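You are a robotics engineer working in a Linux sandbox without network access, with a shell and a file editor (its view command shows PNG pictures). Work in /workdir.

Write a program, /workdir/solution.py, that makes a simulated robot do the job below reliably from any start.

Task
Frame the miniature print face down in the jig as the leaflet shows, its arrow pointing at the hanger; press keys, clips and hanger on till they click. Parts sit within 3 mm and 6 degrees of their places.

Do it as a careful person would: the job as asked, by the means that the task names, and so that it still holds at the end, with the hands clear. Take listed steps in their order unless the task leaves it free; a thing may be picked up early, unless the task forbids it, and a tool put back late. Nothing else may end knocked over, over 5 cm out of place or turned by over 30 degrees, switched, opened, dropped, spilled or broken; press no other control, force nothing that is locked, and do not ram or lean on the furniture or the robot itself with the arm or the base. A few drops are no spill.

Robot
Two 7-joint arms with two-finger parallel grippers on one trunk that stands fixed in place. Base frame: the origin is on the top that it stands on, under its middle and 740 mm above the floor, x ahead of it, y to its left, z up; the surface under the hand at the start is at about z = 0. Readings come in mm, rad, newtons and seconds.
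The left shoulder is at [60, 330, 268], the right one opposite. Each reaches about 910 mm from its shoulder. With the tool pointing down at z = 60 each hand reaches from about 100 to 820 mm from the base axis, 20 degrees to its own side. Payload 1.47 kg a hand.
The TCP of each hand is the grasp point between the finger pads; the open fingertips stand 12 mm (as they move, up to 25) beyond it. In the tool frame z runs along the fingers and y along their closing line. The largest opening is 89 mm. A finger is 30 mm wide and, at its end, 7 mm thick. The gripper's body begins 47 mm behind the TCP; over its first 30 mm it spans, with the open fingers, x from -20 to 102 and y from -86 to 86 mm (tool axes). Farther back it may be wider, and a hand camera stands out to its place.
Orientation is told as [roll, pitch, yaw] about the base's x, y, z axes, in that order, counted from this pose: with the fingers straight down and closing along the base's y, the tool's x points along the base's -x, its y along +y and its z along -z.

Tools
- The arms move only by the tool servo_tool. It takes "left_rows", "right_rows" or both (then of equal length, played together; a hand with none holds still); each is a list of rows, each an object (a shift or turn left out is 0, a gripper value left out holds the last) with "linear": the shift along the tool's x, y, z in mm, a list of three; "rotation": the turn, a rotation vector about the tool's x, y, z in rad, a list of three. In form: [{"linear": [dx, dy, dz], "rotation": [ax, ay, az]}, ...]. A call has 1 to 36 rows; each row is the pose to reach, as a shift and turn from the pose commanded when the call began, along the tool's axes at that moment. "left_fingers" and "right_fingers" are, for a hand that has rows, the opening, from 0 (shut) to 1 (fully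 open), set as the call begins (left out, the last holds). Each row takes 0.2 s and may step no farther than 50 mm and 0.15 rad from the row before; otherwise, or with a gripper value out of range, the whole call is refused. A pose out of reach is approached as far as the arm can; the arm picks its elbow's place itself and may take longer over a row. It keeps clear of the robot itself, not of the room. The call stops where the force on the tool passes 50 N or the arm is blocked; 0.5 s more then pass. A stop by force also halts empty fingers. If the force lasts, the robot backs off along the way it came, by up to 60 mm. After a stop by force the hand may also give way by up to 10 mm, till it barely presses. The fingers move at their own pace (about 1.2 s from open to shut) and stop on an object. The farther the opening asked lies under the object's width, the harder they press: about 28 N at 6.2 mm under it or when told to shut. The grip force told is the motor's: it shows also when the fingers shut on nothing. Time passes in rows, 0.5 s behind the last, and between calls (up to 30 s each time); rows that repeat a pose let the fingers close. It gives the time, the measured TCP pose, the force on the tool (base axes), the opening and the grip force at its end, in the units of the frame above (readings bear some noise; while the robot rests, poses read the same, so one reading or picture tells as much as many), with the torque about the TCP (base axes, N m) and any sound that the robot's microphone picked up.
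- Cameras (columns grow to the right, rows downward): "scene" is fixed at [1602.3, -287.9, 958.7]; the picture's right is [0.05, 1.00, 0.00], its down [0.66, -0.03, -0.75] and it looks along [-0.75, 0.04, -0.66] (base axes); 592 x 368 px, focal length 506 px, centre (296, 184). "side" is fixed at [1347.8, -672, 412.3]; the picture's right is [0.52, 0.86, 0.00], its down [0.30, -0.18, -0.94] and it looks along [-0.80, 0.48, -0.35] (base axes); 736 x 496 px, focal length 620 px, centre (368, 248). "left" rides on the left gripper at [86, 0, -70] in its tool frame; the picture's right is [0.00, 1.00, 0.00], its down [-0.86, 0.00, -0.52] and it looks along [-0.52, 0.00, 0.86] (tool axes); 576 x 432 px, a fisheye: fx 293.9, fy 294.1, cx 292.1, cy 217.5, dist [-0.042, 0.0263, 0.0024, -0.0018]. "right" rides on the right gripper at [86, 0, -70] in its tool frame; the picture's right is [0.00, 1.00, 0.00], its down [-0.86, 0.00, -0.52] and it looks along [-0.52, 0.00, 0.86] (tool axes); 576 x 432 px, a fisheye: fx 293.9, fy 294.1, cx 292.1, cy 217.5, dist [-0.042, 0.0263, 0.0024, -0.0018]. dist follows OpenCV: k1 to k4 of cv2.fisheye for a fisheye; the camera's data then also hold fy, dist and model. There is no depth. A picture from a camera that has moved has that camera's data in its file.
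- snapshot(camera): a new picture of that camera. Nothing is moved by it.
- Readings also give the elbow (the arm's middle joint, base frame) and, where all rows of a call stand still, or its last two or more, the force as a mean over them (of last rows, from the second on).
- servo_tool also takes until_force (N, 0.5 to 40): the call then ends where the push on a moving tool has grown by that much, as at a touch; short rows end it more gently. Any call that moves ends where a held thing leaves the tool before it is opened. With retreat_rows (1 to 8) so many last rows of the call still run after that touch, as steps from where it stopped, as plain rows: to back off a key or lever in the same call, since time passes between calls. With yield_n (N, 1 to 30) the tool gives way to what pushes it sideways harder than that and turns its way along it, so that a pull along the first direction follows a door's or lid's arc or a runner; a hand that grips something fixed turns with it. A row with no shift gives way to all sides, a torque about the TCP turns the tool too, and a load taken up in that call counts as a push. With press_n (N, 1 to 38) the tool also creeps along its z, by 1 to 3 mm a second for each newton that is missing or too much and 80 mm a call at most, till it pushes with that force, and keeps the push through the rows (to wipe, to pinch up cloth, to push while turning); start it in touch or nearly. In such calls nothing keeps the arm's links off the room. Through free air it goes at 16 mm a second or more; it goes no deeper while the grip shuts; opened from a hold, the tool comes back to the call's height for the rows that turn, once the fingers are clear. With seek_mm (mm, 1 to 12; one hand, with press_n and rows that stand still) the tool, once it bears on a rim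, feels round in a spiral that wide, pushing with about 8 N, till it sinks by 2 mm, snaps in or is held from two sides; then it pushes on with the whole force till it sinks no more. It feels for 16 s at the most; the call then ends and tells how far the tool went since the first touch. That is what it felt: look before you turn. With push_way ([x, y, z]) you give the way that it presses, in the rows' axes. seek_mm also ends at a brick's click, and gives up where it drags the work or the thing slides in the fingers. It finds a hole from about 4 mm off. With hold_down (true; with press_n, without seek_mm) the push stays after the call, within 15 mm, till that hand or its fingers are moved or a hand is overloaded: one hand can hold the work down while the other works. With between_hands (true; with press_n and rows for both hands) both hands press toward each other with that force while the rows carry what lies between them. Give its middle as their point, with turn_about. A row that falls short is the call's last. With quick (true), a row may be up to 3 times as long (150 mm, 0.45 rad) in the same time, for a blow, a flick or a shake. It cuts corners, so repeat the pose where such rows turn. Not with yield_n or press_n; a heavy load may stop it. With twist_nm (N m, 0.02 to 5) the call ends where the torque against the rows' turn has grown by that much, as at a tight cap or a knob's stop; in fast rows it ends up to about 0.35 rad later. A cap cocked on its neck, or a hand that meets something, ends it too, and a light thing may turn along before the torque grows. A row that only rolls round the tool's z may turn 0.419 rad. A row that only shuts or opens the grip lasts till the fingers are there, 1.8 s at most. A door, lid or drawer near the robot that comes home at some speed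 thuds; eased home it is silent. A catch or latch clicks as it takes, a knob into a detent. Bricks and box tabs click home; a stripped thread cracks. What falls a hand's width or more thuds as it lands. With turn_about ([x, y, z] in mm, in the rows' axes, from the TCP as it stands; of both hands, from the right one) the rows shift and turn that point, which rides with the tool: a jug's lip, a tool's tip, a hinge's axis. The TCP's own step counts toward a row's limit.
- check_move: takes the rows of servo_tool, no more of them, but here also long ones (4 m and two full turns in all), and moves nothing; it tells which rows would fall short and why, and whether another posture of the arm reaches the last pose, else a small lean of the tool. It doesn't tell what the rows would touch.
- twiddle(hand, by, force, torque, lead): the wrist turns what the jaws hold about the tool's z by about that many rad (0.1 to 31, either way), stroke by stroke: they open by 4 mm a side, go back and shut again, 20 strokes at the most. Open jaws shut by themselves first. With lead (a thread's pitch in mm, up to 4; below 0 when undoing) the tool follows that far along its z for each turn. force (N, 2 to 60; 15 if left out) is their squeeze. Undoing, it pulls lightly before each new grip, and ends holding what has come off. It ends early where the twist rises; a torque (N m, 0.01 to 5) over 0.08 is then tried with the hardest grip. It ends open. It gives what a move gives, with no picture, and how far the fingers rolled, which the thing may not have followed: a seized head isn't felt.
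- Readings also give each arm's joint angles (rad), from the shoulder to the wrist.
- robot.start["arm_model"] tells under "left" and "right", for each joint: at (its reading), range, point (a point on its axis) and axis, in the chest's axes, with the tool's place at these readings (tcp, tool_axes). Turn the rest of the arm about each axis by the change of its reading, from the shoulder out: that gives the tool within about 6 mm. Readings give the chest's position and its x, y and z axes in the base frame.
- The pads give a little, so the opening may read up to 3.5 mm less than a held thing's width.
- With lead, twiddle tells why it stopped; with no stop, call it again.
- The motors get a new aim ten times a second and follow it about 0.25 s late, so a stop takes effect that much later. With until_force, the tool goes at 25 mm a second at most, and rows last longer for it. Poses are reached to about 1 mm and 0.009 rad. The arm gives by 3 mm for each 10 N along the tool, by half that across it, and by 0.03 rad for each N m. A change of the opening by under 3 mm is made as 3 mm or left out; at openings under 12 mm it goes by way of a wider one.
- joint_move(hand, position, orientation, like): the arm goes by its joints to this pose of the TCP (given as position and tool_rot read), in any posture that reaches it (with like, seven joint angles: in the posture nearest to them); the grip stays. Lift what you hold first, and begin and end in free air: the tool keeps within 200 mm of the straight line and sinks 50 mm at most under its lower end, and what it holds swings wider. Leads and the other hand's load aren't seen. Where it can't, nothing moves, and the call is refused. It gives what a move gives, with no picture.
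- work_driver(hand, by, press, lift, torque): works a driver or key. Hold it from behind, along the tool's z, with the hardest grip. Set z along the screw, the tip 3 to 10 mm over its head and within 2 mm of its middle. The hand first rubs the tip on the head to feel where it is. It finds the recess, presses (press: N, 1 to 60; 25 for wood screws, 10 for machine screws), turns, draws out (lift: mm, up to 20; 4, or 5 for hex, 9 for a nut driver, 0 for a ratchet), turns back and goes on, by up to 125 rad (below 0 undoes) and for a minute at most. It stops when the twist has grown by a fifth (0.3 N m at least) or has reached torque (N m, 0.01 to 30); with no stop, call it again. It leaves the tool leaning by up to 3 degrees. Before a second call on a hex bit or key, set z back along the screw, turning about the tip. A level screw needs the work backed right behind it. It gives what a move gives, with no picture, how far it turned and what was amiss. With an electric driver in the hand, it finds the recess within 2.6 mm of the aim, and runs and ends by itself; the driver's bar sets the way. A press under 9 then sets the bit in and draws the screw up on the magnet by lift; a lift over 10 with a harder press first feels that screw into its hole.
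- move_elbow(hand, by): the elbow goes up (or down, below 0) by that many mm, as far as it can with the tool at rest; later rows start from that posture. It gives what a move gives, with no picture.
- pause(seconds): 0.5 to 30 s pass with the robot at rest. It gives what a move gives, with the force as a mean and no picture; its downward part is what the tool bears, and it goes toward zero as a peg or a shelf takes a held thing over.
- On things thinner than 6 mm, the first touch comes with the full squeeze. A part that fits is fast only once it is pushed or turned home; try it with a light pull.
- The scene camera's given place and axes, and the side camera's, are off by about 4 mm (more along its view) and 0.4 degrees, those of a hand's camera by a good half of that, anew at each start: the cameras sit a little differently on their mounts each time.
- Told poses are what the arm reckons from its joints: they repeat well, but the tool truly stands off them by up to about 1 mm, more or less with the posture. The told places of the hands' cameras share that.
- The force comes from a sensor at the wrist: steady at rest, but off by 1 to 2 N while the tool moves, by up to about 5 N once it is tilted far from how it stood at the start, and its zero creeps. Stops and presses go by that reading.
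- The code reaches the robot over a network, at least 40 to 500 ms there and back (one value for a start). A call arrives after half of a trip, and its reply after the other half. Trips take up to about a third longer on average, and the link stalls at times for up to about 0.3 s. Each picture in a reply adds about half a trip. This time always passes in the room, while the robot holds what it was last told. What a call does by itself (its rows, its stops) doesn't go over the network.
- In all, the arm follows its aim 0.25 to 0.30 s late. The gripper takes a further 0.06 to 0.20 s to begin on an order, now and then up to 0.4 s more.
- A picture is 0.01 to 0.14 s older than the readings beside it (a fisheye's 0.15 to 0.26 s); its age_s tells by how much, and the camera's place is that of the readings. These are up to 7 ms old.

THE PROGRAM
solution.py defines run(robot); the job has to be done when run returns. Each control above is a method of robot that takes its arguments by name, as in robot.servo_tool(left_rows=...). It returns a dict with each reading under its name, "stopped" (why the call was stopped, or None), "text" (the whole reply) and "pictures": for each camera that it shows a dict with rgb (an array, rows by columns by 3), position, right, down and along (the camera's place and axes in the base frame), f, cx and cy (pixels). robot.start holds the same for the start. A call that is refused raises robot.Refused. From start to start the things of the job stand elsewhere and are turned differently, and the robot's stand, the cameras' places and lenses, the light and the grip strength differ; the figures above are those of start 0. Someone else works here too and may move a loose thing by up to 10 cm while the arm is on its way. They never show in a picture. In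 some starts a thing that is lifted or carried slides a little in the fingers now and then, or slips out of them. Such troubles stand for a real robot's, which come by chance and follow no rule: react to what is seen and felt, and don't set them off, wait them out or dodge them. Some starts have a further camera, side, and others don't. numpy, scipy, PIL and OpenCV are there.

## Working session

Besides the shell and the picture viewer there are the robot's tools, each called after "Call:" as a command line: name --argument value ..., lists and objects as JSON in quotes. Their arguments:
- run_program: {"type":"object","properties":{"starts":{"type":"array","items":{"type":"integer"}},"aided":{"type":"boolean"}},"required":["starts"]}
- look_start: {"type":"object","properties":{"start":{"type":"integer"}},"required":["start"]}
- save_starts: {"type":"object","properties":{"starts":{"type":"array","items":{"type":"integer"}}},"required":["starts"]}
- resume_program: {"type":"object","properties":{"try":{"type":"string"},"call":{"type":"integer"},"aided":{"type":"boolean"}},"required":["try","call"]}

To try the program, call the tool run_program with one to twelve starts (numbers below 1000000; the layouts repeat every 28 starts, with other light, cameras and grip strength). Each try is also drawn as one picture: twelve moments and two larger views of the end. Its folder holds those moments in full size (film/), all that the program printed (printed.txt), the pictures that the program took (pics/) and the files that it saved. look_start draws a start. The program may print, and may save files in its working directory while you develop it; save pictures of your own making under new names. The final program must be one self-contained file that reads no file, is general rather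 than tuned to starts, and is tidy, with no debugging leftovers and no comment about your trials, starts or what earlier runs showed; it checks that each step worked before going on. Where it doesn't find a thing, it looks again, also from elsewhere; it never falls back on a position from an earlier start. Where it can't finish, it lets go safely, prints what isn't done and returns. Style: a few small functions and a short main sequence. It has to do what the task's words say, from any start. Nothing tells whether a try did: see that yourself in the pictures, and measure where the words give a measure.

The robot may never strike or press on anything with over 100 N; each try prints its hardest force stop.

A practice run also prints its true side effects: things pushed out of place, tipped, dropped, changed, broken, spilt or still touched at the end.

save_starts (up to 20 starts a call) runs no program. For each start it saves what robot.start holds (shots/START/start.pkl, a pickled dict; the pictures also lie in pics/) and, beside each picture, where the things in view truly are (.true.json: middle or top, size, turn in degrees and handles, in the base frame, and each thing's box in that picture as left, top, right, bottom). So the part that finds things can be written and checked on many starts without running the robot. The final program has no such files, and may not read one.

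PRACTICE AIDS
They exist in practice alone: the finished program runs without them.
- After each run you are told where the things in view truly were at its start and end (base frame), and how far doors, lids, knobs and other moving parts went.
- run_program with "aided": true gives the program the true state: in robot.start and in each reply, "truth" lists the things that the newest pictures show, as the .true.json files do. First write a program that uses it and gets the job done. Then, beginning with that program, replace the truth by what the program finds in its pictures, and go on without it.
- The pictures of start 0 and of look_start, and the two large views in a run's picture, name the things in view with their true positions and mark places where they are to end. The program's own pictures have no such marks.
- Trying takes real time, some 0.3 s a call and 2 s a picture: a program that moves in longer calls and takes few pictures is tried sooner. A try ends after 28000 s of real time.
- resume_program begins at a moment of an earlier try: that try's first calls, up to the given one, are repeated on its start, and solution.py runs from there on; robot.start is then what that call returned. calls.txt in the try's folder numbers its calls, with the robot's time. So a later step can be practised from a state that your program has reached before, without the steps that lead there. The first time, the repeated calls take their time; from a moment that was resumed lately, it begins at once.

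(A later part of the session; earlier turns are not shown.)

```bash
cd /workdir/dev; cat p1_geom.py p2_view.py p3_find.py
```

```text
"""Frames a miniature print face down in the jig, step by step as the leaflet shows.

Lengths are mm. A pose is a 4 x 4 matrix in the base frame. A part's frame lies in the middle of
its underside with x along it. A hand's frame lies at the TCP, x toward its camera, z toward the wrist.
"""
from dataclasses import dataclass
from itertools import product

import cv2
import numpy as np
from scipy.ndimage import gaussian_filter1d
from scipy.spatial import cKDTree
from scipy.spatial.transform import Rotation
from scipy.stats import qmc

BOARD_Z = 9.0
BOARD_HALF, BOARD_SHIFT = (172.0, 378.0), 16.0
PLATE_H, RAIL_H, LIP_H = 14.0, 18.0, 4.0
LEAFLET_SIZE, LEAFLET_LEAN = (420.0, 310.0), np.radians(30)
FULL_OPEN = 89.0


class Trouble(Exception):
    """A step didn't work out."""


# ---------------------------------------------------------------- poses

def pose(x=0.0, y=0.0, z=0.0, yaw=0.0, pitch=0.0, roll=0.0):
    return frame((x, y, z), Rotation.from_euler("xyz", [roll, pitch, yaw]).as_matrix())


def frame(position, axes):
    result = np.eye(4)
    result[:3, :3], result[:3, 3] = axes, position
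    return result


def step(six):
    """Pose from a shift and a rotation vector."""
    return frame(six[:3], cv2.Rodrigues(np.array(six[3:], float))[0])


def six_of(place):
    return np.r_[place[:3, 3], Rotation.from_matrix(place[:3, :3]).as_rotvec()]


def apply(place, points):
    return np.asarray(points, float) @ place[:3, :3].T + place[:3, 3]


def between(first, second, share):
    return first @ step(share * six_of(inv(first) @ second))


def raised(place, by):
    return pose(z=by) @ place


def yaw_of(place):
    return np.arctan2(place[1, 0], place[0, 0])


def tilt_of(place):
    return np.arccos(np.clip(place[2, 2], -1, 1))


def apart(first, second):
    return np.hypot(*(first[:2, 3] - second[:2, 3]))


def wrap(angle, period=2 * np.pi):
    return (angle + period / 2) % period - period / 2


inv = np.linalg.inv


# ---------------------------------------------------------------- shapes

def box(half_x, half_y, x=0.0, y=0.0):
    return np.array([(1, 1), (-1, 1), (-1, -1), (1, -1)]) * (half_x, half_y) + (x, y)


def disc(radius, x=0.0, y=0.0):
    angles = np.arange(20) * np.pi / 10
    return radius * np.c_[np.cos(angles), np.sin(angles)] + (x, y)


class Shape:
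    """A solid made of upright prisms (outline, bottom, top), less any holes right through it."""
    CELL = 0.2

    def __init__(self, prisms, holes=(), period=2 * np.pi, spacing=2.0, skip=lambda points: np.zeros(len(points), bool)):
        self.period = period
        self.prisms = [(self._anticlockwise(outline), low, high) for outline, low, high in prisms]
        self.holes = [(self._anticlockwise(outline)[::-1], low, high) for outline, low, high in holes]
        corners = np.vstack([outline for outline, _, _ in self.prisms])
        self.low, self.high = corners.min(0) - 1, corners.max(0) + 1
        self.height = max(high for _, _, high in self.prisms)
        self.radius = np.hypot(*corners.T).max()
        self._rasterise()
        edges = np.vstack([self._edges(*prism, spacing) for prism in self.prisms + self.holes])
        buried = self.contains(edges[:, :3] + 0.6 * (edges[:, 6:9] + edges[:, 9:]))
        self.edges = edges[~buried & ~skip(edges[:, :3])]

    @staticmethod
    def _anticlockwise(outline):
        outline = np.array(outline, float)
        return outline if cv2.contourArea(outline.astype(np.float32), True) > 0 else outline[::-1]

    def _rasterise(self):
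        size = tuple(((self.high - self.low) / self.CELL).astype(int)[::-1])
        self.under, self.top = np.full(size, np.inf, np.float32), np.full(size, -np.inf, np.float32)
        for outline, low, high in self.prisms:
            mask = np.zeros(size, np.uint8)
            for polygon, value in [(outline, 1)] + [(hole[0], 0) for hole in self.holes]:
                cv2.fillPoly(mask, [np.round((polygon - self.low) / self.CELL).astype(np.int32)], value)
            inside = cv2.erode(mask, np.ones((3, 3), np.uint8)) > 0
            self.under[inside] = np.minimum(self.under[inside], low)
            self.top[inside] = np.maximum(self.top[inside], high)

    @staticmethod
    def _edges(outline, low, high, spacing):
        """Rows of point, direction and the normals of the two faces that meet there."""
        sides = np.roll(outline, -1, 0) - outline
        lengths = np.hypot(*sides.T)
        along = np.c_[sides / lengths[:, None], np.zeros(len(sides))]
        out = np.cross(along, (0, 0, 1))
        shares = lambda length: (np.arange(max(1, int(length / spacing))) + 1) / (max(1, int(length / spacing)) + 1)
        rows = []
        for k, corner in enumerate(outline):
            for share, (z, up) in product(shares(lengths[k]), ((low, -1), (high, 1))):
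                rows.append(np.r_[corner + share * sides[k], z, along[k], out[k], 0, 0, up])
            for share in shares(high - low) if high - low > 3 else ():
                rows.append(np.r_[corner, low + share * (high - low), 0, 0, 1, out[k - 1], out[k]])
        return np.array(rows)

    def span(self, points):
        """Underside and top of the solid over each point."""
        cells = np.round((points[..., :2] - self.low) / self.CELL).astype(int)
        col, row = (np.clip(cells[..., k], 0, self.top.shape[1 - k] - 1) for k in (0, 1))
        return self.under[row, col], self.top[row, col]

    def contains(self, points):
        under, top = self.span(points)
        return (points[..., 2] > under - 0.01) & (points[..., 2] < top - 0.1)

    def hides(self, points, eye):
        """Which points (own frame) the solid hides from an eye above it."""
        rays = (eye - points) / np.maximum(eye[2] - points[:, 2:], 1)
        start = np.maximum(points[:, 2:] + 0.4, min(low for _, low, _ in self.prisms))
        heights = start + np.linspace(0, 1, 40) ** 1.5 * np.maximum(self.height - start, 0)
        return self.contains(points[:, None] + (heights - points[:, 2:])[..., None] * rays[:, None]).any(1)

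    def seen_edges(self, eye):
        points, _, first, second = np.split(self.edges, 4, axis=1)
        facing = [((eye - points) * normal).sum(1) > 0 for normal in (first, second)]
        faint = (self.edges[:, 5] == 1) | ((first * second).sum(1) > 0.9)
        edges = self.edges[np.where(faint, facing[0] ^ facing[1], facing[0] | facing[1])]
        return edges[~self.hides(edges[:, :3], eye)]

    def moved_edges(self, link):
        return np.c_[apply(link, self.edges[:, :3]), (self.edges[:, 3:].reshape(-1, 3) @ link[:3, :3].T).reshape(-1, 9)]

    def toppled(self, turn):
        """The same solid as it lies after such a turn."""
        points = apply(turn, self.edges[:, :3])
        size = np.ptp(points, axis=0)
        link = pose(*(-points.min(0) - size * (0.5, 0.5, 0))) @ turn
        shape = Shape([(box(*size[:2] / 2), 0, size[2])], spacing=100)
        rows, cols, levels = np.meshgrid(*map(np.arange, shape.top.shape), np.arange(0, size[2], 0.3), indexing="ij")
        grid = np.stack([cols * self.CELL + shape.low[0], rows * self.CELL + shape.low[1], levels], -1)
        inside = self.contains(apply(inv(link), grid))
        shape.under, shape.top = np.where(inside, levels, np.inf).min(2), np.where(inside, levels, -np.inf).max(2)
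        shape.edges = self.moved_edges(link)
        return shape


def rail_shape(half):
    """A mitred rail: pin in the middle, half a key pocket in each end, the lip on the +y side."""
    pocket = apply(pose(half - 14.9, -0.1, yaw=-3 * np.pi / 4),
                   [(0, 3.5, 0), (9.6, 6.25, 0), (9.6, -6.25, 0), (0, -3.5, 0)])[:, :2]
    end = np.vstack([(half, -15), pocket, (half - 30, 15)])
    lip = [(half - 30, 15), (half - 35, 20), (35 - half, 20), (30 - half, 15)]
    return Shape([(np.vstack([end, end[::-1] * (-1, 1)]), 0, RAIL_H), (lip, 0, LIP_H), (disc(2.2), RAIL_H, RAIL_H + 6)],
                 skip=lambda points: np.hypot(*points[:, :2].T) < 3)


def tip_depth(opening):
    """How far the fingertips stand beyond the TCP."""
    return np.interp(opening, [0, 12, 20, 30, 45, 55, 70, 89], [25.0, 25.3, 25.4, 25.2, 23.9, 22.2, 18.9, 12.4])


CORNERS = [(np.array([(91.4, 24.4), (91.4, 58.8), (50.5, 58.8), (50.5, 74.1), (106.7, 74.1), (106.7, 24.4)]) * signs,
            PLATE_H, PLATE_H + 8) for signs in product((1, -1), repeat=2)]
JIG_CORNERS = Shape(CORNERS, period=np.pi)
JIG = Shape([(box(106.7, 74.1), 0, PLATE_H)] + CORNERS, spacing=3, skip=lambda points: points[:, 2] < PLATE_H)


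# ---------------------------------------------------------------- pictures

CAMERA_IN_HAND = frame((85.7, 0, 70.4), np.c_[(0, -1, 0), (-0.8559, 0, 0.5171), (-0.5171, 0, -0.8559)])


def camera_place(picture):
    axes = np.c_[picture["right"], picture["down"], picture["along"]]
    return frame(picture["position"], Rotation.from_matrix(axes).as_matrix())


class View:
    """A picture and where it was taken from. A hand's picture also tells where the hand stood."""

    def __init__(self, picture, mount=CAMERA_IN_HAND, opening=None, offset=(0, 0, 0)):
        self.rgb = np.asarray(picture["rgb"], np.float32)
        self.lens = picture
        self.place = camera_place(picture)
        self.hand = inv(pose(*offset)) @ self.place @ inv(CAMERA_IN_HAND)
        self.free = np.zeros(self.rgb.shape[:2], np.uint8)
        self.free[4:-4, 4:-4] = 1
        if opening is not None:
            self.place = self.hand @ mount
            self._mask_hand(opening)

    def _mask_hand(self, opening):
        rows, cols = np.indices(self.free.shape)
        self.free[(np.hypot(cols - self.lens["cx"], rows - self.lens["cy"]) > 1.06 * self.lens["f"])] = 0
        tip, gap = -tip_depth(opening), opening / 2
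        blocks = [((-15, 15), (gap - 0.7, gap + 7.7), (tip - 0.7, tip + 38)),
                  ((-9, 9), (gap, gap + 14), (tip + 12, tip + 45)),
                  ((-18, 18), (gap, gap + 21), (tip + 32, 60)),
                  ((-15, 18), (gap + 15, 90), (tip + 40, 70)),
                  ((-20, 21), (-1, 50), (46, 70))]
        for (xs, ys, zs), side in product(blocks, (1, -1)):
            corners = np.array(list(product(xs, np.linspace(*ys, 4) * side, zs)))
            outline = cv2.convexHull(np.round(self.project(apply(self.hand, corners))).astype(np.int32))
            cv2.fillConvexPoly(self.free, outline, 0)

    def project(self, points):
        x, y, z = np.moveaxis(apply(inv(self.place), points), -1, 0)
        lens = self.lens
        if lens.get("model") == "fisheye":
            radius = np.hypot(x, y) + 1e-9
            angle = np.minimum(np.arctan2(radius, z), 1.5)
            scale = angle * np.polyval(np.r_[np.asarray(lens["dist"])[::-1], 1], angle ** 2) / radius
        else:
            scale = 1 / np.maximum(z, 1e-3)
        return np.stack([lens["cx"] + lens["f"] * x * scale, lens["cy"] + lens.get("fy", lens["f"]) * y * scale], -1)

    def sees(self, points):
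        return read(self.free, self.project(points), cv2.INTER_NEAREST) > 0


def read(image, pixels, method=cv2.INTER_LINEAR):
    flat = np.clip(pixels, -99, 9999).astype(np.float32)
    flat = flat if flat.ndim == 3 else flat.reshape(-1, 1, 2)
    if not flat.size:
        return np.zeros(pixels.shape[:-1] + image.shape[2:])
    return cv2.remap(image, flat, None, method).reshape(pixels.shape[:-1] + image.shape[2:])


# ---------------------------------------------------------------- fitting shapes to edges

SUBSTEP = 0.5
CLEAR_EDGE = 6.0
TRIALS = 2 * qmc.Halton(6, scramble=False).random(3000) - 1


def edge_profiles(view, shape, place, others, reach):
    """Edge strength across each visible model edge, and how a small move of the shape shifts that edge."""
    edges = shape.seen_edges(apply(inv(place), view.place[:3, 3]))
    points = apply(place, edges[:, :3])
    shown = view.sees(points)
    for other, where in others:
        shown &= ~other.hides(apply(inv(where), points), apply(inv(where), view.place[:3, 3]))
    edges, pixels = edges[shown], view.project(points[shown])
    along = view.project(apply(place, edges[:, :3] + 0.1 * edges[:, 3:6])) - pixels
    along /= np.linalg.norm(along, axis=1, keepdims=True) + 1e-9
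    across = along[:, ::-1] * (1, -1)
    moves = np.diag([0.1] * 3 + [0.001] * 3)
    slopes = np.stack([((view.project(apply(place @ step(move), edges[:, :3])) - pixels) * across).sum(1) / move.sum()
                       for move in moves], 1)
    count = int(reach / SUBSTEP) + 4
    lines = pixels[:, None] + (np.arange(-count, count + 1) * SUBSTEP)[:, None] * across[:, None]
    colours = sum(read(view.rgb, lines + k * along[:, None], cv2.INTER_CUBIC) for k in (-1, 0, 1)) / 3
    strength = np.linalg.norm(gaussian_filter1d(colours, 0.6 / SUBSTEP, axis=1, order=1), axis=2) / SUBSTEP
    return strength * read(view.free, lines, cv2.INTER_NEAREST), slopes


def nearest_edges(strength, reach):
    """Offset in pixels of the likeliest edge in each profile, and its weight."""
    offsets = (np.arange(strength.shape[1]) - strength.shape[1] // 2) * SUBSTEP
    left, middle, right = strength[:, :-2], strength[:, 1:-1], strength[:, 2:]
    peaks = (middle > left) & (middle >= right) & (np.minimum(left, right) > 0) & (abs(offsets[1:-1]) <= reach)
    merit = peaks * np.minimum(middle, 4 * CLEAR_EDGE) * np.exp(-(offsets[1:-1] / reach) ** 2)
    best = (np.arange(len(strength)), merit.argmax(1))
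    bend = np.minimum(left[best] - 2 * middle[best] + right[best], -1e-6)
    found = offsets[best[1] + 1] + SUBSTEP * (left[best] - right[best]) / (2 * bend)
    return found * peaks[best], peaks[best] * np.clip(middle[best] / CLEAR_EDGE - 0.7, 0, 1)


def robust_solve(slopes, offsets, weights, reach, sigma, so_far=0.0):
    """The change that best explains the edge offsets, stray edges counting little, within a prior of sigma."""
    change = np.zeros(slopes.shape[1])
    for _ in range(4):
        trust = weights / (1 + ((offsets - slopes @ change) / (reach / 3)) ** 2)
        weighted = slopes.T * trust * min(1.0, 60 / max(weights.sum(), 1)) / 0.5 ** 2
        change = np.linalg.solve(weighted @ slopes + np.diag(sigma ** -2.0), weighted @ offsets - so_far / sigma ** 2)
    return change


@dataclass
class Fit:
    place: np.ndarray
    support: float = 0.0
    count: int = 0


def fit(views, shape, guess, spread, others=()):
    """Moves the shape onto the edges in the views. spread: how far off the guess may be, per axis and turn."""
    spread = np.maximum(spread, 1e-5)

    def profiles(place, reach):
        found = [edge_profiles(view, shape, place, others, reach) for view in views]
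        return np.vstack([strength for strength, _ in found]), np.vstack([slopes for _, slopes in found])

    strength, slopes = profiles(guess, 16)
    if len(strength) < 8:
        return Fit(guess)
    trials = np.vstack([np.zeros(6), TRIALS]) * spread
    columns = np.clip(np.round(trials @ slopes.T / SUBSTEP) + strength.shape[1] // 2, 0, strength.shape[1] - 1)
    softened = gaussian_filter1d(np.sqrt(np.minimum(strength, 5 * CLEAR_EDGE)), 1.0, axis=1)
    scores = softened[np.arange(len(strength)), columns.astype(int)].mean(1) - 0.02 * ((trials / spread) ** 2).sum(1)
    move = trials[scores.argmax()]
    for reach in (3.0, 2.0, 1.5, 1.5):
        strength, slopes = profiles(guess @ step(move), reach)
        offsets, weights = nearest_edges(strength, reach)
        change = robust_solve(slopes, offsets, weights, reach, spread / 2, move)
        move = move + change
    agree = weights * (abs(offsets - slopes @ change) < 0.9)
    return Fit(guess @ step(move), agree.sum() / max(len(agree), 1), len(agree))


# ---------------------------------------------------------------- searching top views

def ground(origin, half, z, cell):
    """Grid of points at height z around origin, rows along its y."""
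    x, y = np.meshgrid(*(np.arange(-int(size / cell), int(size / cell) + 1) * cell for size in half))
    return apply(origin, np.dstack([x, y, np.full(x.shape, z - origin[2, 3])]))


def top_view(views, images, points, levels=(0,)):
    """What the images show at all these levels over each point, near and steep views counting most."""
    total, weights = 0, 0
    for view, image in zip(views, images):
        rays = view.place[:3, 3] - points
        pixels = [view.project(points + (0, 0, level)) for level in levels]
        seen = np.min([read(view.free, each, cv2.INTER_NEAREST) for each in pixels], 0)
        weight = seen * (rays[..., 2] * view.lens["f"] / (rays ** 2).sum(-1)) ** 2
        total, weights = total + weight * np.min([read(image, each) for each in pixels], 0), weights + weight
    return (total / np.maximum(weights, 1e-9)).astype(np.float32)


def pattern(shape, yaw, cell, rim):
    """Filter that rewards the shape's footprint and punishes a rim around it."""
    size = shape.radius + rim + cell
    inside = np.isfinite(shape.span(ground(pose(yaw=-yaw), (size, size), 0, cell))[1])
    around = (cv2.distanceTransform(np.uint8(~inside), cv2.DIST_L2, 3) * cell <= rim) & ~inside
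    return np.float32(inside / inside.sum() - around / around.sum())


def matches(evidence, points, shape, rim, count):
    """The best matches of the shape's footprint in a top view, as (score, pose)."""
    across = points[0, 1] - points[0, 0]
    cell, base = np.linalg.norm(across), np.arctan2(across[1], across[0])
    best, turns = np.full(evidence.shape, -1, np.float32), np.zeros(evidence.shape)
    for yaw in np.arange(0, shape.period, min(0.26, 2.5 * cell / shape.radius)):
        score = cv2.filter2D(evidence, -1, pattern(shape, yaw, cell, rim), borderType=cv2.BORDER_CONSTANT)
        turns[score > best] = yaw
        best = np.maximum(best, score)
    found = []
    for _ in range(count):
        row, col = np.unravel_index(best.argmax(), best.shape)
        found.append((float(best[row, col]), pose(*points[row, col], yaw=base + turns[row, col])))
        cv2.circle(best, (int(col), int(row)), int(0.6 * shape.radius / cell), -1, -1)
    return found


def ramp(value, low, high):
    return np.clip((value - low) / (high - low), 0, 1)


def find_jig(views):
    """The jig, from its four green corners, with x pointing away from the robot; or None."""
    logs = [np.log(cv2.GaussianBlur(view.rgb, (0, 0), 0.7) + 10) for view in views]
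    green = [ramp(log[..., 1] - log[..., 0], 0.05, 0.25) for log in logs]
    points = ground(pose(500, -200), (400, 500), BOARD_Z + JIG.height, 3.0)
    score, place = matches(top_view(views, green, points), points, JIG_CORNERS, 15, 1)[0]
    if score < 0.25:
        return None
    return fit(views, JIG, pose(*place[:2, 3], BOARD_Z, wrap(yaw_of(place), np.pi)), (9, 9, 0, 0, 0, 0.06)).place


def leaflet_points(along, up):
    """Points of the leaflet in its own frame: origin in the middle of its foot, x toward the reader."""
    along, up = np.broadcast_arrays(along, up)
    return np.stack([-up * np.sin(LEAFLET_LEAN), along, up * np.cos(LEAFLET_LEAN)], -1)


def find_leaflet(views, jig):
    """The leaflet that leans behind the board, from its four edges."""
    share = np.linspace(0.03, 0.97, 20)
    half, height = LEAFLET_SIZE[0] / 2, LEAFLET_SIZE[1]
    points = np.vstack([leaflet_points(half * (2 * share - 1), up) for up in (0, height)]
                       + [leaflet_points(along, height * share) for along in (-half, half)])
    ways = np.repeat([leaflet_points(1.0, 0.0), leaflet_points(0.0, 1.0)], 40, axis=0)
    middle = apply(jig, (-200, 0, -BOARD_Z))
    shifts = ground(pose(yaw=yaw_of(jig)), (80, 160), 0, 5.0).reshape(-1, 1, 3)
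    places = [pose(*middle, yaw_of(jig) + turn) for turn in np.arange(-0.4, 0.4, 0.025)]
    table = np.zeros((len(places), len(shifts)))
    for view in views:
        blur = 4.5 * view.lens["f"] / np.linalg.norm(view.place[:3, 3] - middle)
        soft = cv2.GaussianBlur(view.rgb, (0, 0), blur) * blur / 8
        slopes = [cv2.Sobel(soft, -1, *order) * view.free[..., None] for order in ((1, 0), (0, 1))]
        for scores, place in zip(table, places):
            way = view.project(apply(place, points + ways)) - view.project(apply(place, points))
            way /= np.linalg.norm(way, axis=1, keepdims=True) + 1e-9
            pixels = view.project(apply(place, points) + shifts)
            by_col, by_row = (read(slope, pixels) for slope in slopes)
            across = np.linalg.norm(by_col * way[:, 1:] - by_row * way[:, :1], axis=2)
            along = np.linalg.norm(by_col * way[:, :1] + by_row * way[:, 1:], axis=2)
            scores += np.clip(across - 2 * along, 0, 8).mean(1)
    turn, shift = np.unravel_index(table.argmax(), table.shape)
    return pose(*shifts[shift, 0]) @ places[turn]
```

```bash
cd /workdir/dev; cat p4_arm.py p5_survey.py
```

```text
# ---------------------------------------------------------------- arms

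HAND_TO_TOOL = np.diag([1.0, -1.0, -1.0, 1.0])
ROW_TIME = 0.2
ROOMY = 25.0
SAFE_Z = 66.0
TWISTS = (0.0, -0.5, 0.5, -1.0, -1.5, -1.9)
FINGERTIPS = np.array(list(product((-15, 15), (-40, 40), (-25,))), float)
HAND_BALLS = np.array([(0, 55, 62, 34), (0, -55, 62, 34), (0, 0, 110, 55), (82, 0, 76, 30), (50, 0, 90, 36),
                       (0, 45, 20, 18), (0, -45, 20, 18)], float)


class Arm:
    """One arm: its model, its last readings and the pose that it was last told to take."""

    def __init__(self, robot, side):
        self.robot, self.side, self.leaflet = robot, side, None
        self.model = {name: np.array(value) for name, value in robot.start["arm_model"][side].items()}
        self.chest = frame(robot.start["chest position"], np.transpose(robot.start["chest axes"]))
        self.shoulder = apply(self.chest, self.model["point"][0])
        self.clicks = 0
        self._note(robot.start)
        self.goal, self.load, self.held = self.hand, FINGERTIPS, None
        self.mount, self.offsets = CAMERA_IN_HAND, []

    def _note(self, reply):
        self.text, self.stopped = reply["text"], reply["stopped"]
        self.clicks += any(line.startswith("heard") and ("snap" in line or "click" in line) for line in self.text.splitlines())
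        self.joints = np.array(reply[self.side + "_joint angles"])
        self.opening = reply[self.side + "_gripper_width"]
        self.squeeze = reply[self.side + "_finger_force"]
        self.force = np.array(reply[self.side + "_contact_force"])
        roll, pitch, yaw = reply[self.side + "_tool_rot"]
        self.hand = pose(*reply[self.side + "_position"], yaw, pitch, roll) @ pose(yaw=np.pi)

    def _chain(self, joints):
        """Points and axes of the joints, and the hand's pose."""
        link, points, axes = self.chest, [], []
        for point, axis, turn in zip(self.model["point"], self.model["axis"], joints - self.model["at"]):
            points.append(apply(link, point))
            axes.append(link[:3, :3] @ axis)
            rotation = cv2.Rodrigues(axis * turn)[0]
            link = link @ frame(point - rotation @ point, rotation)
        tool = frame(self.model["tcp"], self.model["tool_axes"].T)
        return np.array(points), np.array(axes), link @ tool @ HAND_TO_TOOL

    def _solve(self, hand, joints):
        """Joint angles for a pose, with the upper arm's twist left as it is. None if out of reach."""
        for _ in range(40):
            points, axes, now = self._chain(joints)
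            miss = np.r_[(hand - now)[:3, 3] / 300, cv2.Rodrigues(hand[:3, :3] @ now[:3, :3].T)[0].ravel()]
            if np.linalg.norm(miss) < 1e-3:
                middle = self.model["range"].mean(1)
                joints = middle + wrap(joints - middle)
                inside = (abs(joints - middle) < self.model["range"][:, 1] - middle - 0.06).all()
                return joints if inside and joints[3] > 0.62 else None
            slopes = np.c_[np.cross(axes, now[:3, 3] - points) / 300, axes].T * (np.arange(7) != 2)
            change = slopes.T @ np.linalg.solve(slopes @ slopes.T + 1e-3 * np.eye(6), miss)
            joints = joints + change / max(1, 2 * abs(change).max())
        return None

    def _balls(self, joints):
        """Balls (middle, radius) that enclose the arm and the hand."""
        (shoulder, _, bend, elbow, wrist, _, flange), (_, side, upper, hinge, fore, across, _), hand = self._chain(joints)
        root = wrist + fore * ((elbow - wrist) @ fore)
        limbs = ((shoulder + 75 * side, shoulder + 65 * side + 85 * upper, 58), (shoulder + 60 * upper, shoulder + 130 * upper, 57),
                 (shoulder + 130 * upper, bend - 20 * upper, 52), (elbow + 15 * hinge, elbow - 70 * hinge, 55),
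                 (elbow - 70 * hinge, root + 50 * fore, 55), (root + 50 * fore, wrist, 52),
                 (wrist + 55 * across, wrist - 55 * across, 48), (wrist, flange, 55))
        return np.vstack([np.c_[np.linspace(start, end, 8), np.full(8, radius)] for start, end, radius in limbs]
                         + [np.c_[apply(hand, HAND_BALLS[:, :3]), HAND_BALLS[:, 3]]])

    def clearance(self, joints):
        """Gap between the arm and the leaflet, the trunk's pole or the board."""
        balls = self._balls(joints)
        local = apply(inv(self.leaflet), balls[:, :3])
        nearest = leaflet_points(np.clip(local[:, 1], -LEAFLET_SIZE[0] / 2, LEAFLET_SIZE[0] / 2),
                                 np.clip(local @ leaflet_points(0.0, 1.0), 0, LEAFLET_SIZE[1]))
        gaps = np.min([np.linalg.norm(local - nearest, axis=1), np.hypot(*balls[:, :2].T) - 45], 0) - balls[:, 3]
        return min(gaps.min(), (balls[:-2, 2] - balls[:-2, 3]).min() - BOARD_Z)

    def posture(self, hand, sink):
        """The elbow-up posture that keeps clearest of the room at a pose and so far under it, and that clearance."""
        sign = 1 if self.side == "right" else -1
        bearing = np.arctan2(*(hand[:2, 3] - self.shoulder[:2])[::-1])
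        best, widest = None, -6.0
        for twist in TWISTS:
            seed = np.array([sign * bearing - twist, 0.3, twist, 1.9, 0, 1.0, sign * wrap(bearing - yaw_of(hand))])
            low = self._solve(raised(hand, -sink), seed)
            high = None if low is None else self._solve(hand, low)
            if high is not None and abs(high - low).max() < 0.6 + sink / 200:
                gap = min(self.clearance(low), self.clearance(high))
                if gap > widest + 1:
                    best, widest = high, gap
            if widest > ROOMY:
                break
        return best, widest

    def room(self, hand, rise=0.0):
        """The clearance at a pose and up to so far over it; very low where it is out of reach."""
        joints, gap = self.posture(raised(hand, rise), rise)
        return -1e3 if joints is None or joints[3] < 0.72 else min(gap, ROOMY)

    def glide(self, target, speed=150.0, hold=0, opening=None, **options):
        """Straight move at about that many mm a second, then so many rows at rest."""
        while True:
            move = six_of(inv(self.goal @ HAND_TO_TOOL) @ target @ HAND_TO_TOOL)
            count = int(max(np.linalg.norm(move[:3]) / (speed * ROW_TIME), np.linalg.norm(move[3:]) / 0.13)) + 1
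            shares = np.minimum(np.arange(1, min(count + hold, 36) + 1) / count, 1)
            rows = [{"linear": list(move[:3] * share), "rotation": list(move[3:] * share)} for share in shares]
            fingers = {} if opening is None else {self.side + "_fingers": float(np.clip(opening / FULL_OPEN, 0, 1))}
            self._note(self.robot.servo_tool(**{self.side + "_rows": rows}, **fingers, **options))
            if "press_n" in options or "measured one" in self.text:
                self.goal = self.hand
            elif self.stopped:
                way, gone = (target - self.goal)[:3, 3], (self.hand - self.goal)[:3, 3]
                self.goal = between(self.goal, target, gone @ way / max(way @ way, 1e-6))
            else:
                self.goal = between(self.goal, target, shares[-1])
            if self.stopped or shares[-1] == 1:
                return not self.stopped

    def shift(self, x=0.0, y=0.0, z=0.0, **options):
        return self.glide(pose(x, y, z) @ self.goal, **options)

    def set_opening(self, opening):
        self.glide(self.goal, hold=2 + int(abs(opening - self.opening) / 14), opening=opening)

    def correct(self, target):
        """Goes to a nearby pose by a detour, as the motors ignore steps of under a millimetre."""
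        self.glide(pose(3, 3, 5) @ target @ pose(yaw=0.02))
        self.glide(target, hold=2)

    def touch_down(self, depth):
        """Goes down till the tool touches something, by that much at the most."""
        self.shift(z=-depth, speed=15, until_force=3, hold=1)

    def press(self, *forces):
        """Pushes straight down with each force in turn, till something clicks, and eases off again."""
        clicks = self.clicks
        for force in forces:
            self.glide(self.goal, hold=6, press_n=force, yield_n=1)
            print('  press', force, self.hand[:3, 3], self.force)
            if self.clicks > clicks:
                break
        self.glide(self.goal, hold=5 + int(force / 12), press_n=1, yield_n=1)

    def _lowest(self, hand):
        return apply(hand, self.load)[:, 2].min()

    def _swing(self, joints, end, splits=2):
        """Goes to a pose by the joints. Where that is refused it goes in halves, or at last in a straight line."""
        angles = Rotation.from_matrix((end @ pose(yaw=np.pi))[:3, :3]).as_euler("xyz")
        try:
            self._note(self.robot.joint_move(hand=self.side, position=list(end[:3, 3]), orientation=list(angles), like=list(joints)))
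            self.goal = self.hand if self.stopped else end
        except self.robot.Refused:
            print('  refused', splits, self.joints, joints)
            if not splits:
                self.glide(end)
                return
            middle = (self.joints + joints) / 2
            self._swing(middle, self._chain(middle)[2], splits - 1)
            if not self.stopped:
                self._swing(joints, end, splits - 1)

    def travel(self, target, sink=0.0, floor=SAFE_Z):
        """Goes to a pose from which the hand can sink by that much, with fingers and load above the floor height on the way."""
        for rise in (0, 20, 45, 80, 130, 200, 300):
            start, end = (raised(place, max(0, floor + rise - self._lowest(place))) for place in (self.goal, target))
            first, last = self._solve(start, self.joints), self.posture(end, sink + (end - target)[2, 3])[0]
            if last is None:
                continue
            path = np.linspace(self.joints if first is None else first, last, 16)[1:]
            least = min(self.clearance(path[0]), self.clearance(last), ROOMY) - 4
            if all(self._lowest(self._chain(joints)[2]) > floor - 6 and self.clearance(joints) > least for joints in path):
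                break
        else:
            raise Trouble("no clear way for the %s arm" % self.side)
        if start[2, 3] > self.goal[2, 3] + 1:
            self.glide(start)
        self._swing(last, end)
        if self.stopped or not self.glide(target, hold=2):
            raise Trouble("the %s arm was stopped on its way" % self.side)

    def look(self):
        """A picture. The camera's told place is steadier than the hand's, but stands off it by a fixed shift."""
        picture = self.robot.snapshot(camera=self.side)["pictures"][self.side]
        self.offsets.append((camera_place(picture) @ inv(CAMERA_IN_HAND) - self.hand)[:3, 3])
        return View(picture, self.mount, self.opening, np.mean(self.offsets, 0))


def camera_pose(point, distance, yaw, lean):
    """Hand pose whose camera looks at the point from the side that yaw tells, leaning so far from the vertical."""
    hand = pose(yaw=yaw, pitch=lean - np.arcsin(-CAMERA_IN_HAND[0, 2]))
    camera = hand @ CAMERA_IN_HAND
    return pose(*(point - camera[:3, 3] - distance * camera[:3, 2])) @ hand


# ---------------------------------------------------------------- looking around

def view_of(arm, point, distance, yaw, lean):
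    """A picture of the point, from the wanted side or from the nearest one that the arm has room for."""
    options = [camera_pose(point, distance, yaw + turn, lean + more)
               for more in (0, -0.2) for turn in (0, 0.4, -0.4, 0.9, -0.9, 1.6, -1.6)]
    arm.travel(max(options, key=lambda hand: min(arm.room(hand), 15)))
    return arm.look()


def calibrate(arm, jig):
    """Finds the jig exactly, and how the camera sits on the hand, from pictures of the jig from all sides."""
    middle = apply(jig, (0, 0, PLATE_H))
    views = [view_of(arm, middle, 180, yaw_of(jig) + turn, 0.45) for turn in np.arange(-2, 2) * np.pi / 2]
    jig = fit(views, JIG, jig, (6, 6, 0, 0, 0, 0.02)).place
    for reach in (7.0, 5.0, 3.0, 2.0, 1.5, 1.5):
        rows = []
        for view in views:
            view.place = view.hand @ arm.mount
            strength, slopes = edge_profiles(view, JIG, jig, (), reach)
            link = inv(jig) @ view.place
            by_mount = np.array([six_of(link @ step(-move) @ inv(link)) / 1e-4 for move in np.eye(6) * 1e-4]).T
            rows.append(np.c_[slopes[:, [0, 1, 5]], slopes @ by_mount, np.transpose(nearest_edges(strength, reach))])
        rows = np.vstack(rows)
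        change = robust_solve(rows[:, :9], rows[:, 9], rows[:, 10], reach, np.array([9, 9, 0.1, 3, 3, 3, 0.01, 0.01, 0.01]))
        jig, arm.mount = jig @ pose(change[0], change[1], yaw=change[2]), arm.mount @ step(change[3:])
    return jig


def survey_views(arm, jig, turn):
    spots = [(-50, y) for y in (50, 190, 330)] + [(100, y) for y in (330, 190, 50, -100, -250)] + [(-50, -250), (-50, -100)]
    return [view_of(arm, apply(jig, (x, y, 0)), 250, yaw_of(jig) - np.pi / 2 + turn, 0.15) for x, y in spots]
```

```bash
cd /workdir/dev; cat p6_parts.py
```

```text
# ---------------------------------------------------------------- the parts

def near(value, middle, width):
    return ramp(abs(value - middle), 1.6 * width, 0.6 * width)


def rail_colour(bright, red, yellow, glare):
    return ramp(yellow, 0.22, 0.32) * ramp(yellow - 1.5 * red, 0.32, 0.22)


def key_colour(bright, red, yellow, glare):
    return ramp(bright, -0.3, -0.6) * ramp(red, -0.02, 0.06) * near(yellow, 0.0, 0.14)


def brass_colour(bright, red, yellow, glare):
    return np.maximum(ramp(yellow - 1.5 * red, 0.17, 0.36) * ramp(yellow, 0.05, 0.2), glare)


def pane_colour(bright, red, yellow, glare):
    return near(red, -0.135, 0.06) * near(yellow, -0.07, 0.06) * near(bright, -0.1, 0.3)


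def teal_colour(bright, red, yellow, glare):
    return ramp(red, -0.25, -0.4)


def print_colour(bright, red, yellow, glare):
    white = ramp(bright, 0.0, 0.15) * ramp(red + yellow, -0.15, -0.3)
    return np.max([teal_colour(bright, red, yellow, glare), white, ramp(red, 0.2, 0.35)], 0)


def backing_colour(bright, red, yellow, glare):
    return near(red, 0.14, 0.07) * near(yellow, 0.2, 0.08)


@dataclass(eq=False)
class Kind:
    """What a part looks like and how it may be held: by a grip to fit it, by a tow to draw it nearer.
    Each is a place along the part, the hand's yaw, the fingertips' height, the width between them and any tilt.
    side tells which hand takes it by a grip."""
    name: str
    shape: Shape
    colour: object
    grips: list = ()
    tows: list = ()
    side: str = "right"


def both_ways(grips):
    return [(x, yaw + turn, *rest) for x, yaw, *rest in grips for turn in (0, np.pi)]


def all_round(tip, width):
    return [(0, yaw, tip, width) for yaw in np.arange(-8, 8) * np.pi / 8]


def rail_kind(name, half, shifts):
    return Kind(name, rail_shape(half), rail_colour, both_ways((x, 0, 9.5, 30) for x in shifts),
                both_ways((x, 0, 5, 30) for x in shifts + (half - 36, 36 - half)) + all_round(RAIL_H - 0.3, 4.4))


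def sheet_kind(name, shape, colour, tip):
    """Where a sheet lies flat on something, only the corners of tilted fingers get a hold on it."""
    grips = [(x * side, np.pi * (side < 0), tip, 55) for x in (-20, 0, -38, 20, 38) for side in (1, -1)]
    return Kind(name, shape, colour, grips + both_ways([(0, 0, 0.7, 55, 0.25)]), both_ways([(0, 0, tip, 55)]))


def toppled_kind(kind, pitch, yaw):
    """A small part that has fallen over. Its x points to where its top is, and so does the hand that rights it."""
    shape = kind.shape.toppled(pose(pitch=pitch) @ pose(yaw=yaw))
    length, width = shape.high - shape.low - 2
    sides = (1, -1) if kind is KEY or pitch > 2 else (1,)
    return Kind("fallen " + kind.name, shape, kind.colour, [(side * (13.5 - length / 2), np.pi * (side < 0), 1.0, width) for side in sides],
                both_ways([(0, 0, 1.0, width)] + [(x, 0, 1.0, width) for x in (-10, 10)] + [(0, np.pi / 2, 1.0, length)]))


SHEET = box(60, 27.5)
BACKING_H = 7.2
HANGER_PINS = [(34.0, 12.0), (34.0, -12.0)]
LONG_RAIL = rail_kind("long rail", 90.4, (0, 15, -15, 30, -30))
SHORT_RAIL = rail_kind("short rail", 57.8, (0, 9, -9))
KEY_OUTLINE = [(9.25, 5.75), (0, 2.9), (-9.25, 5.75), (-9.25, -5.75), (0, -2.9), (9.25, -5.75)]
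KEY = Kind("key", Shape([(KEY_OUTLINE, 0, 14)], period=np.pi, spacing=1.2), key_colour,
           *(both_ways([(0, 0, tip, 11.5), (0, np.pi / 2, tip, 18.5)]) for tip in (7.5, 3)))
PANE = sheet_kind("pane", Shape([(SHEET, 0, 2)], period=np.pi), pane_colour, -3.0)
MAT = sheet_kind("mat", Shape([(SHEET, 0, 2)], [(box(47.2, 17.2), 0, 2)], np.pi), teal_colour, -3.0)
PRINT = sheet_kind("print", PANE.shape, print_colour, -3.0)
FACE_UP = Kind("face-up print", PRINT.shape, print_colour, [(20, 0, -3.5, 55), (-20, np.pi, -3.5, 55), (14, 0, 0.7, 55, 0.25),
                                                           (-14, np.pi, 0.7, 55, 0.25)], PRINT.tows, "left")
BACKING = sheet_kind("backing", Shape([(SHEET, 0, BACKING_H)] + [(disc(2.2, *pin), BACKING_H, 12) for pin in HANGER_PINS], period=np.pi,
                                      skip=lambda points: (abs(points[:, 0]) < 50) & (abs(points[:, 1]) < 20)),
                     backing_colour, 1.0)
CLIP = Kind("clip", Shape([(np.vstack([disc(6)[5:16], disc(4, 21)[15:], disc(4, 21)[:6]]), 0, 2), (disc(6), 0, 10.3),
                           (disc(5), 10.3, 12)], spacing=1.2),
            brass_colour, all_round(4.5, 12), all_round(3, 12))
HANGER = Kind("hanger", Shape([(box(17.5, 5.7), 8, 9.4), (disc(5.8, 12), 0, 8), (disc(5.8, -12), 0, 8)], period=np.pi, spacing=1.2),
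              brass_colour, both_ways([(0, 0, 3, 12)]), both_ways([(0, 0, 3, 12), (0, np.pi / 2, 3, 35.5)]))
BLOCK = Kind("block", Shape([(box(17.5, 6), 0, 8)], period=np.pi), backing_colour)
PLATE = Kind("jig", JIG, None)
REST = Kind("rest", Shape([(box(72, 42), 0, 8)], spacing=100), None)
RAILS, SHEETS = (LONG_RAIL, SHORT_RAIL), (PANE, MAT, PRINT, BACKING, FACE_UP)
FALLEN = {kind: [toppled_kind(kind, *np.radians(turn)) for turn in turns] for kind, turns in (
    (KEY, [(90, 90), (90, 0)]), (CLIP, [(90, 84.5), (90, -84.5), (180, 90)]), (HANGER, [(90, 90), (180, 90)]))}
KIT = {LONG_RAIL: 2, SHORT_RAIL: 2, BACKING: 1, MAT: 1, PRINT: 1, PANE: 1, HANGER: 1, CLIP: 4, KEY: 4, BLOCK: 8}

RAIL_SEATS = [(LONG_RAIL, pose(0, -43, PLATE_H)), (LONG_RAIL, pose(0, 43, PLATE_H, np.pi)),
              (SHORT_RAIL, pose(75.5, 0, PLATE_H, np.pi / 2)), (SHORT_RAIL, pose(-75.5, 0, PLATE_H, -np.pi / 2))]
KEY_SEATS = [pose(75.5 * x, 43 * y, PLATE_H + RAIL_H - 14, -x * y * np.pi / 4) for x, y in ((1, 1), (-1, -1), (1, -1), (-1, 1))]
SHEET_SEATS = {kind: pose(z=PLATE_H + LIP_H + 2 * layer, yaw=np.pi) for layer, kind in enumerate(SHEETS[:4])}
CLIP_SEATS = [seat @ pose(z=RAIL_H, yaw=np.pi / 2) for _, seat in RAIL_SEATS]
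HANGER_SEAT = SHEET_SEATS[BACKING] @ pose(HANGER_PINS[0][0], 0, BACKING_H, np.pi / 2)
FRAME = Shape([(box(90.5, 58), 0, RAIL_H)],
              [(outline, 0, RAIL_H) for outline in [box(60.5, 28)] + [apply(seat, np.c_[KEY_OUTLINE, np.zeros(6)])[:, :2] for seat in KEY_SEATS]],
              skip=lambda points: points[:, 2] < RAIL_H)


@dataclass(eq=False)
class Part:
    kind: Kind
    place: np.ndarray
    score: float = 0.0


def tints(view, jig):
    """Brightness, redness and yellowness of each pixel, measured against the board's own colour, and its glare."""
    logs = np.log(cv2.GaussianBlur(view.rgb, (0, 0), 0.7) + 8)
    points = ground(pose(BOARD_SHIFT), BOARD_HALF, 0, 5.0).reshape(-1, 3)
    points = apply(jig, points[(abs(points[:, 0]) > 115) | (abs(points[:, 1]) > 85)])
    seen = read(logs, view.project(points[view.sees(points)]))
    red, green, blue = np.moveaxis(logs - (np.median(seen, 0) if len(seen) else 0), -1, 0)
    return np.float32([(red + green + blue) / 3, red - green, green - blue, ramp(view.rgb[..., :2].min(2), 238, 250)])


def best_views(views, point, count):
    seeing = [view for view in views if view.sees(point + np.array([(0, 0, 0), (12, 12, 0), (-12, -12, 0)])).all()]
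    return sorted(seeing, key=lambda view: np.linalg.norm(view.place[:3, 3] - point))[:count]


def on_board(points, jig, margin=0.0):
    return (abs(apply(inv(jig @ pose(BOARD_SHIFT)), points)[..., :2]) < np.subtract(BOARD_HALF, margin)).all(-1)


def heights(points, jig, parts):
    """Height of the table, the board or the topmost large part at each point."""
    top = BOARD_Z * on_board(points, jig)
    for part in parts:
        if part.kind.shape.radius > 30:
            local = apply(inv(part.place), points)
            top = np.maximum(top, points[..., 2] - local[..., 2] + part.kind.shape.span(local)[1])
    return top


def candidates(kind, views, jig, parts):
    """Places on and around the board that look like the kind of part, the likeliest first."""
    shape, found = kind.shape, []
    points = ground(jig @ pose(BOARD_SHIFT), np.add(BOARD_HALF, 50), BOARD_Z, 1.0 if shape.radius < 30 else 2.0)
    if kind in FALLEN:
        points[..., 2] = cv2.medianBlur(np.float32(heights(points, jig, parts)), 5)
    levels = (8,) if kind in SHEETS else (2, 16) if kind in RAILS else (2, 12) if kind is KEY else (0.55 * shape.height,)
    evidence = top_view(views, [kind.colour(*tints(view, jig)) for view in views], points, levels)
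    if kind is PRINT:
        evidence *= on_board(points, jig, 6)
    for score, place in matches(evidence, points, shape, 5, KIT[kind] + 5):
        nearby = best_views(views, place[:3, 3], 4)
        if nearby and score > 0.15:
            best = settle(kind, nearby, place, jig)
            seen = FACE_UP if kind is PRINT and shows_picture(nearby[0], best.place) else kind
            found.append(Part(seen, best.place, score * best.support * (1 if best.support > 0.55 else 0.5)))
    return sorted(found, key=lambda part: -part.score)


def settle(kind, views, place, jig):
    """Fits a part that was found by its colour, either way round and at whatever height and slant it lies."""
    turn = 7 / kind.shape.radius
    guesses = [(pose(z=5), (5, 5, 7, 0, 0, turn))] if kind in SHEETS else [(pose(), (5, 5, 1, 0, 0, turn))]
    if kind in RAILS + SHEETS and JIG.contains(apply(inv(jig), place[:3, 3] + (0, 0, 5))):
        guesses += [(pose(z=z), (8, 8, 7, 0.1, 0.08, turn)) for z in (PLATE_H + 3, PLATE_H + RAIL_H - 3)]
    elif kind in RAILS + SHEETS:
        guesses += [(pose(z=7, roll=roll, pitch=pitch), (5, 5, 6, 0.12, 0.07, turn))
                    for roll, pitch in ((0, 0), (0.2, 0), (-0.2, 0), (0, 0.12), (0, -0.12))]
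    if kind in RAILS:
        guesses += [(guess @ pose(y=7, yaw=np.pi), spread) for guess, spread in guesses]
    fits = [fit(views, kind.shape, place @ guess, spread) for guess, spread in guesses]
    best = max(fits, key=lambda found: found.support - 0.03 * (tilt_of(found.place) > 1e-3))
    for level in (BOARD_Z, BOARD_Z + BLOCK.shape.height):
        if tilt_of(best.place) < 0.025 and abs(best.place[2, 3] - level) < 1.6:
            best.place = pose(*best.place[:2, 3], level, yaw_of(best.place))
    return best


def examine(arm, part):
    """Looks closely, from three sides, at what may be a small part. Returns it as it stands or lies."""
    middle = footprint(part).mean(0)
    views = [view_of(arm, middle, 165, yaw, 0.45) for yaw in np.arange(3) * 2 * np.pi / 3]
    found = []
    for kind in [part.kind] + FALLEN[part.kind]:
        centred = pose(*-(kind.shape.low + kind.shape.high) / 2)
        rough = max((fit(views, kind.shape, pose(*middle, yaw) @ centred, (7, 7, 1, 0, 0, 0.25))
                     for yaw in np.arange(0, kind.shape.period, 0.45)), key=lambda found: found.support)
        fine = fit(views, kind.shape, rough.place, (2, 2, 3, 0.2, 0.2, 0.1))
        best = fine if fine.support > rough.support + 0.08 else rough
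        found.append(Part(kind, best.place, best.support))
    print('  examine', middle, ' '.join('%s:%.2f' % (p.kind.name, p.score) for p in found))
    return max(found, key=lambda part: part.score)


def footprint(part, cell=2.0):
    shape = part.kind.shape
    points = ground(pose(), (shape.radius,) * 2, 0, cell).reshape(-1, 3)
    return apply(part.place, points[np.isfinite(shape.span(points)[1])])


def overlap(first, second):
    """Share of the first part's footprint that lies over or under the second."""
    return np.isfinite(second.kind.shape.span(apply(inv(second.place), footprint(first)))[1]).mean()


def merged(parts, origin):
    """One shape, in the origin's frame, of parts that stand upright."""
    prisms, edges = [], []
    for part in parts:
        link, shape = inv(origin) @ part.place, part.kind.shape
        prisms += [(apply(link, np.c_[outline, 0 * outline[:, 0]])[:, :2], low + link[2, 3], high + link[2, 3])
                   for outline, low, high in shape.prisms]
        edges.append(shape.moved_edges(link))
    shape = Shape(prisms, spacing=100)
    shape.edges = np.vstack(edges)
    return shape


def log_colours(view, place, points):
    return np.log(read(view.rgb, view.project(apply(place, points))) + 8)


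def shows_picture(view, place):
    """Whether the print lies with its picture up: the picture's ground is teal, the back is white."""
    colours = log_colours(view, place, ground(pose(), (45, 18), 2, 2.0))
    return np.mean(colours[..., 1] - colours[..., 0] > 0.3) > 0.12


def top_end(kind, view, place):
    """The pose of the print or the backing with x toward the arrow's head or the hanger's pins."""
    def mark(way):
        if kind is PRINT:
            colours = log_colours(view, way, np.vstack([ground(pose(25, y), (20, 2), 2, 1.0) for y in (9, -9)]))
            return np.mean(colours[..., 2] - colours[..., 0] > 0.3)
        patches = [log_colours(view, way, ground(pose(*pin), (5, 5), 8, 0.4)).reshape(-1, 3) for pin in HANGER_PINS]
        return np.mean([np.percentile(np.linalg.norm(patch - np.median(patch, 0), axis=1), 95) for patch in patches])

    ways = sorted(((mark(way), way) for way in (place, place @ pose(yaw=np.pi))), key=lambda pair: pair[0])
    print('  top end', kind.name, ways[0][0], ways[1][0])
    if ways[1][0] < 1.5 * ways[0][0] + 0.03:
        raise Trouble("the %s's top end can't be told" % kind.name)
    return ways[1][1]
```

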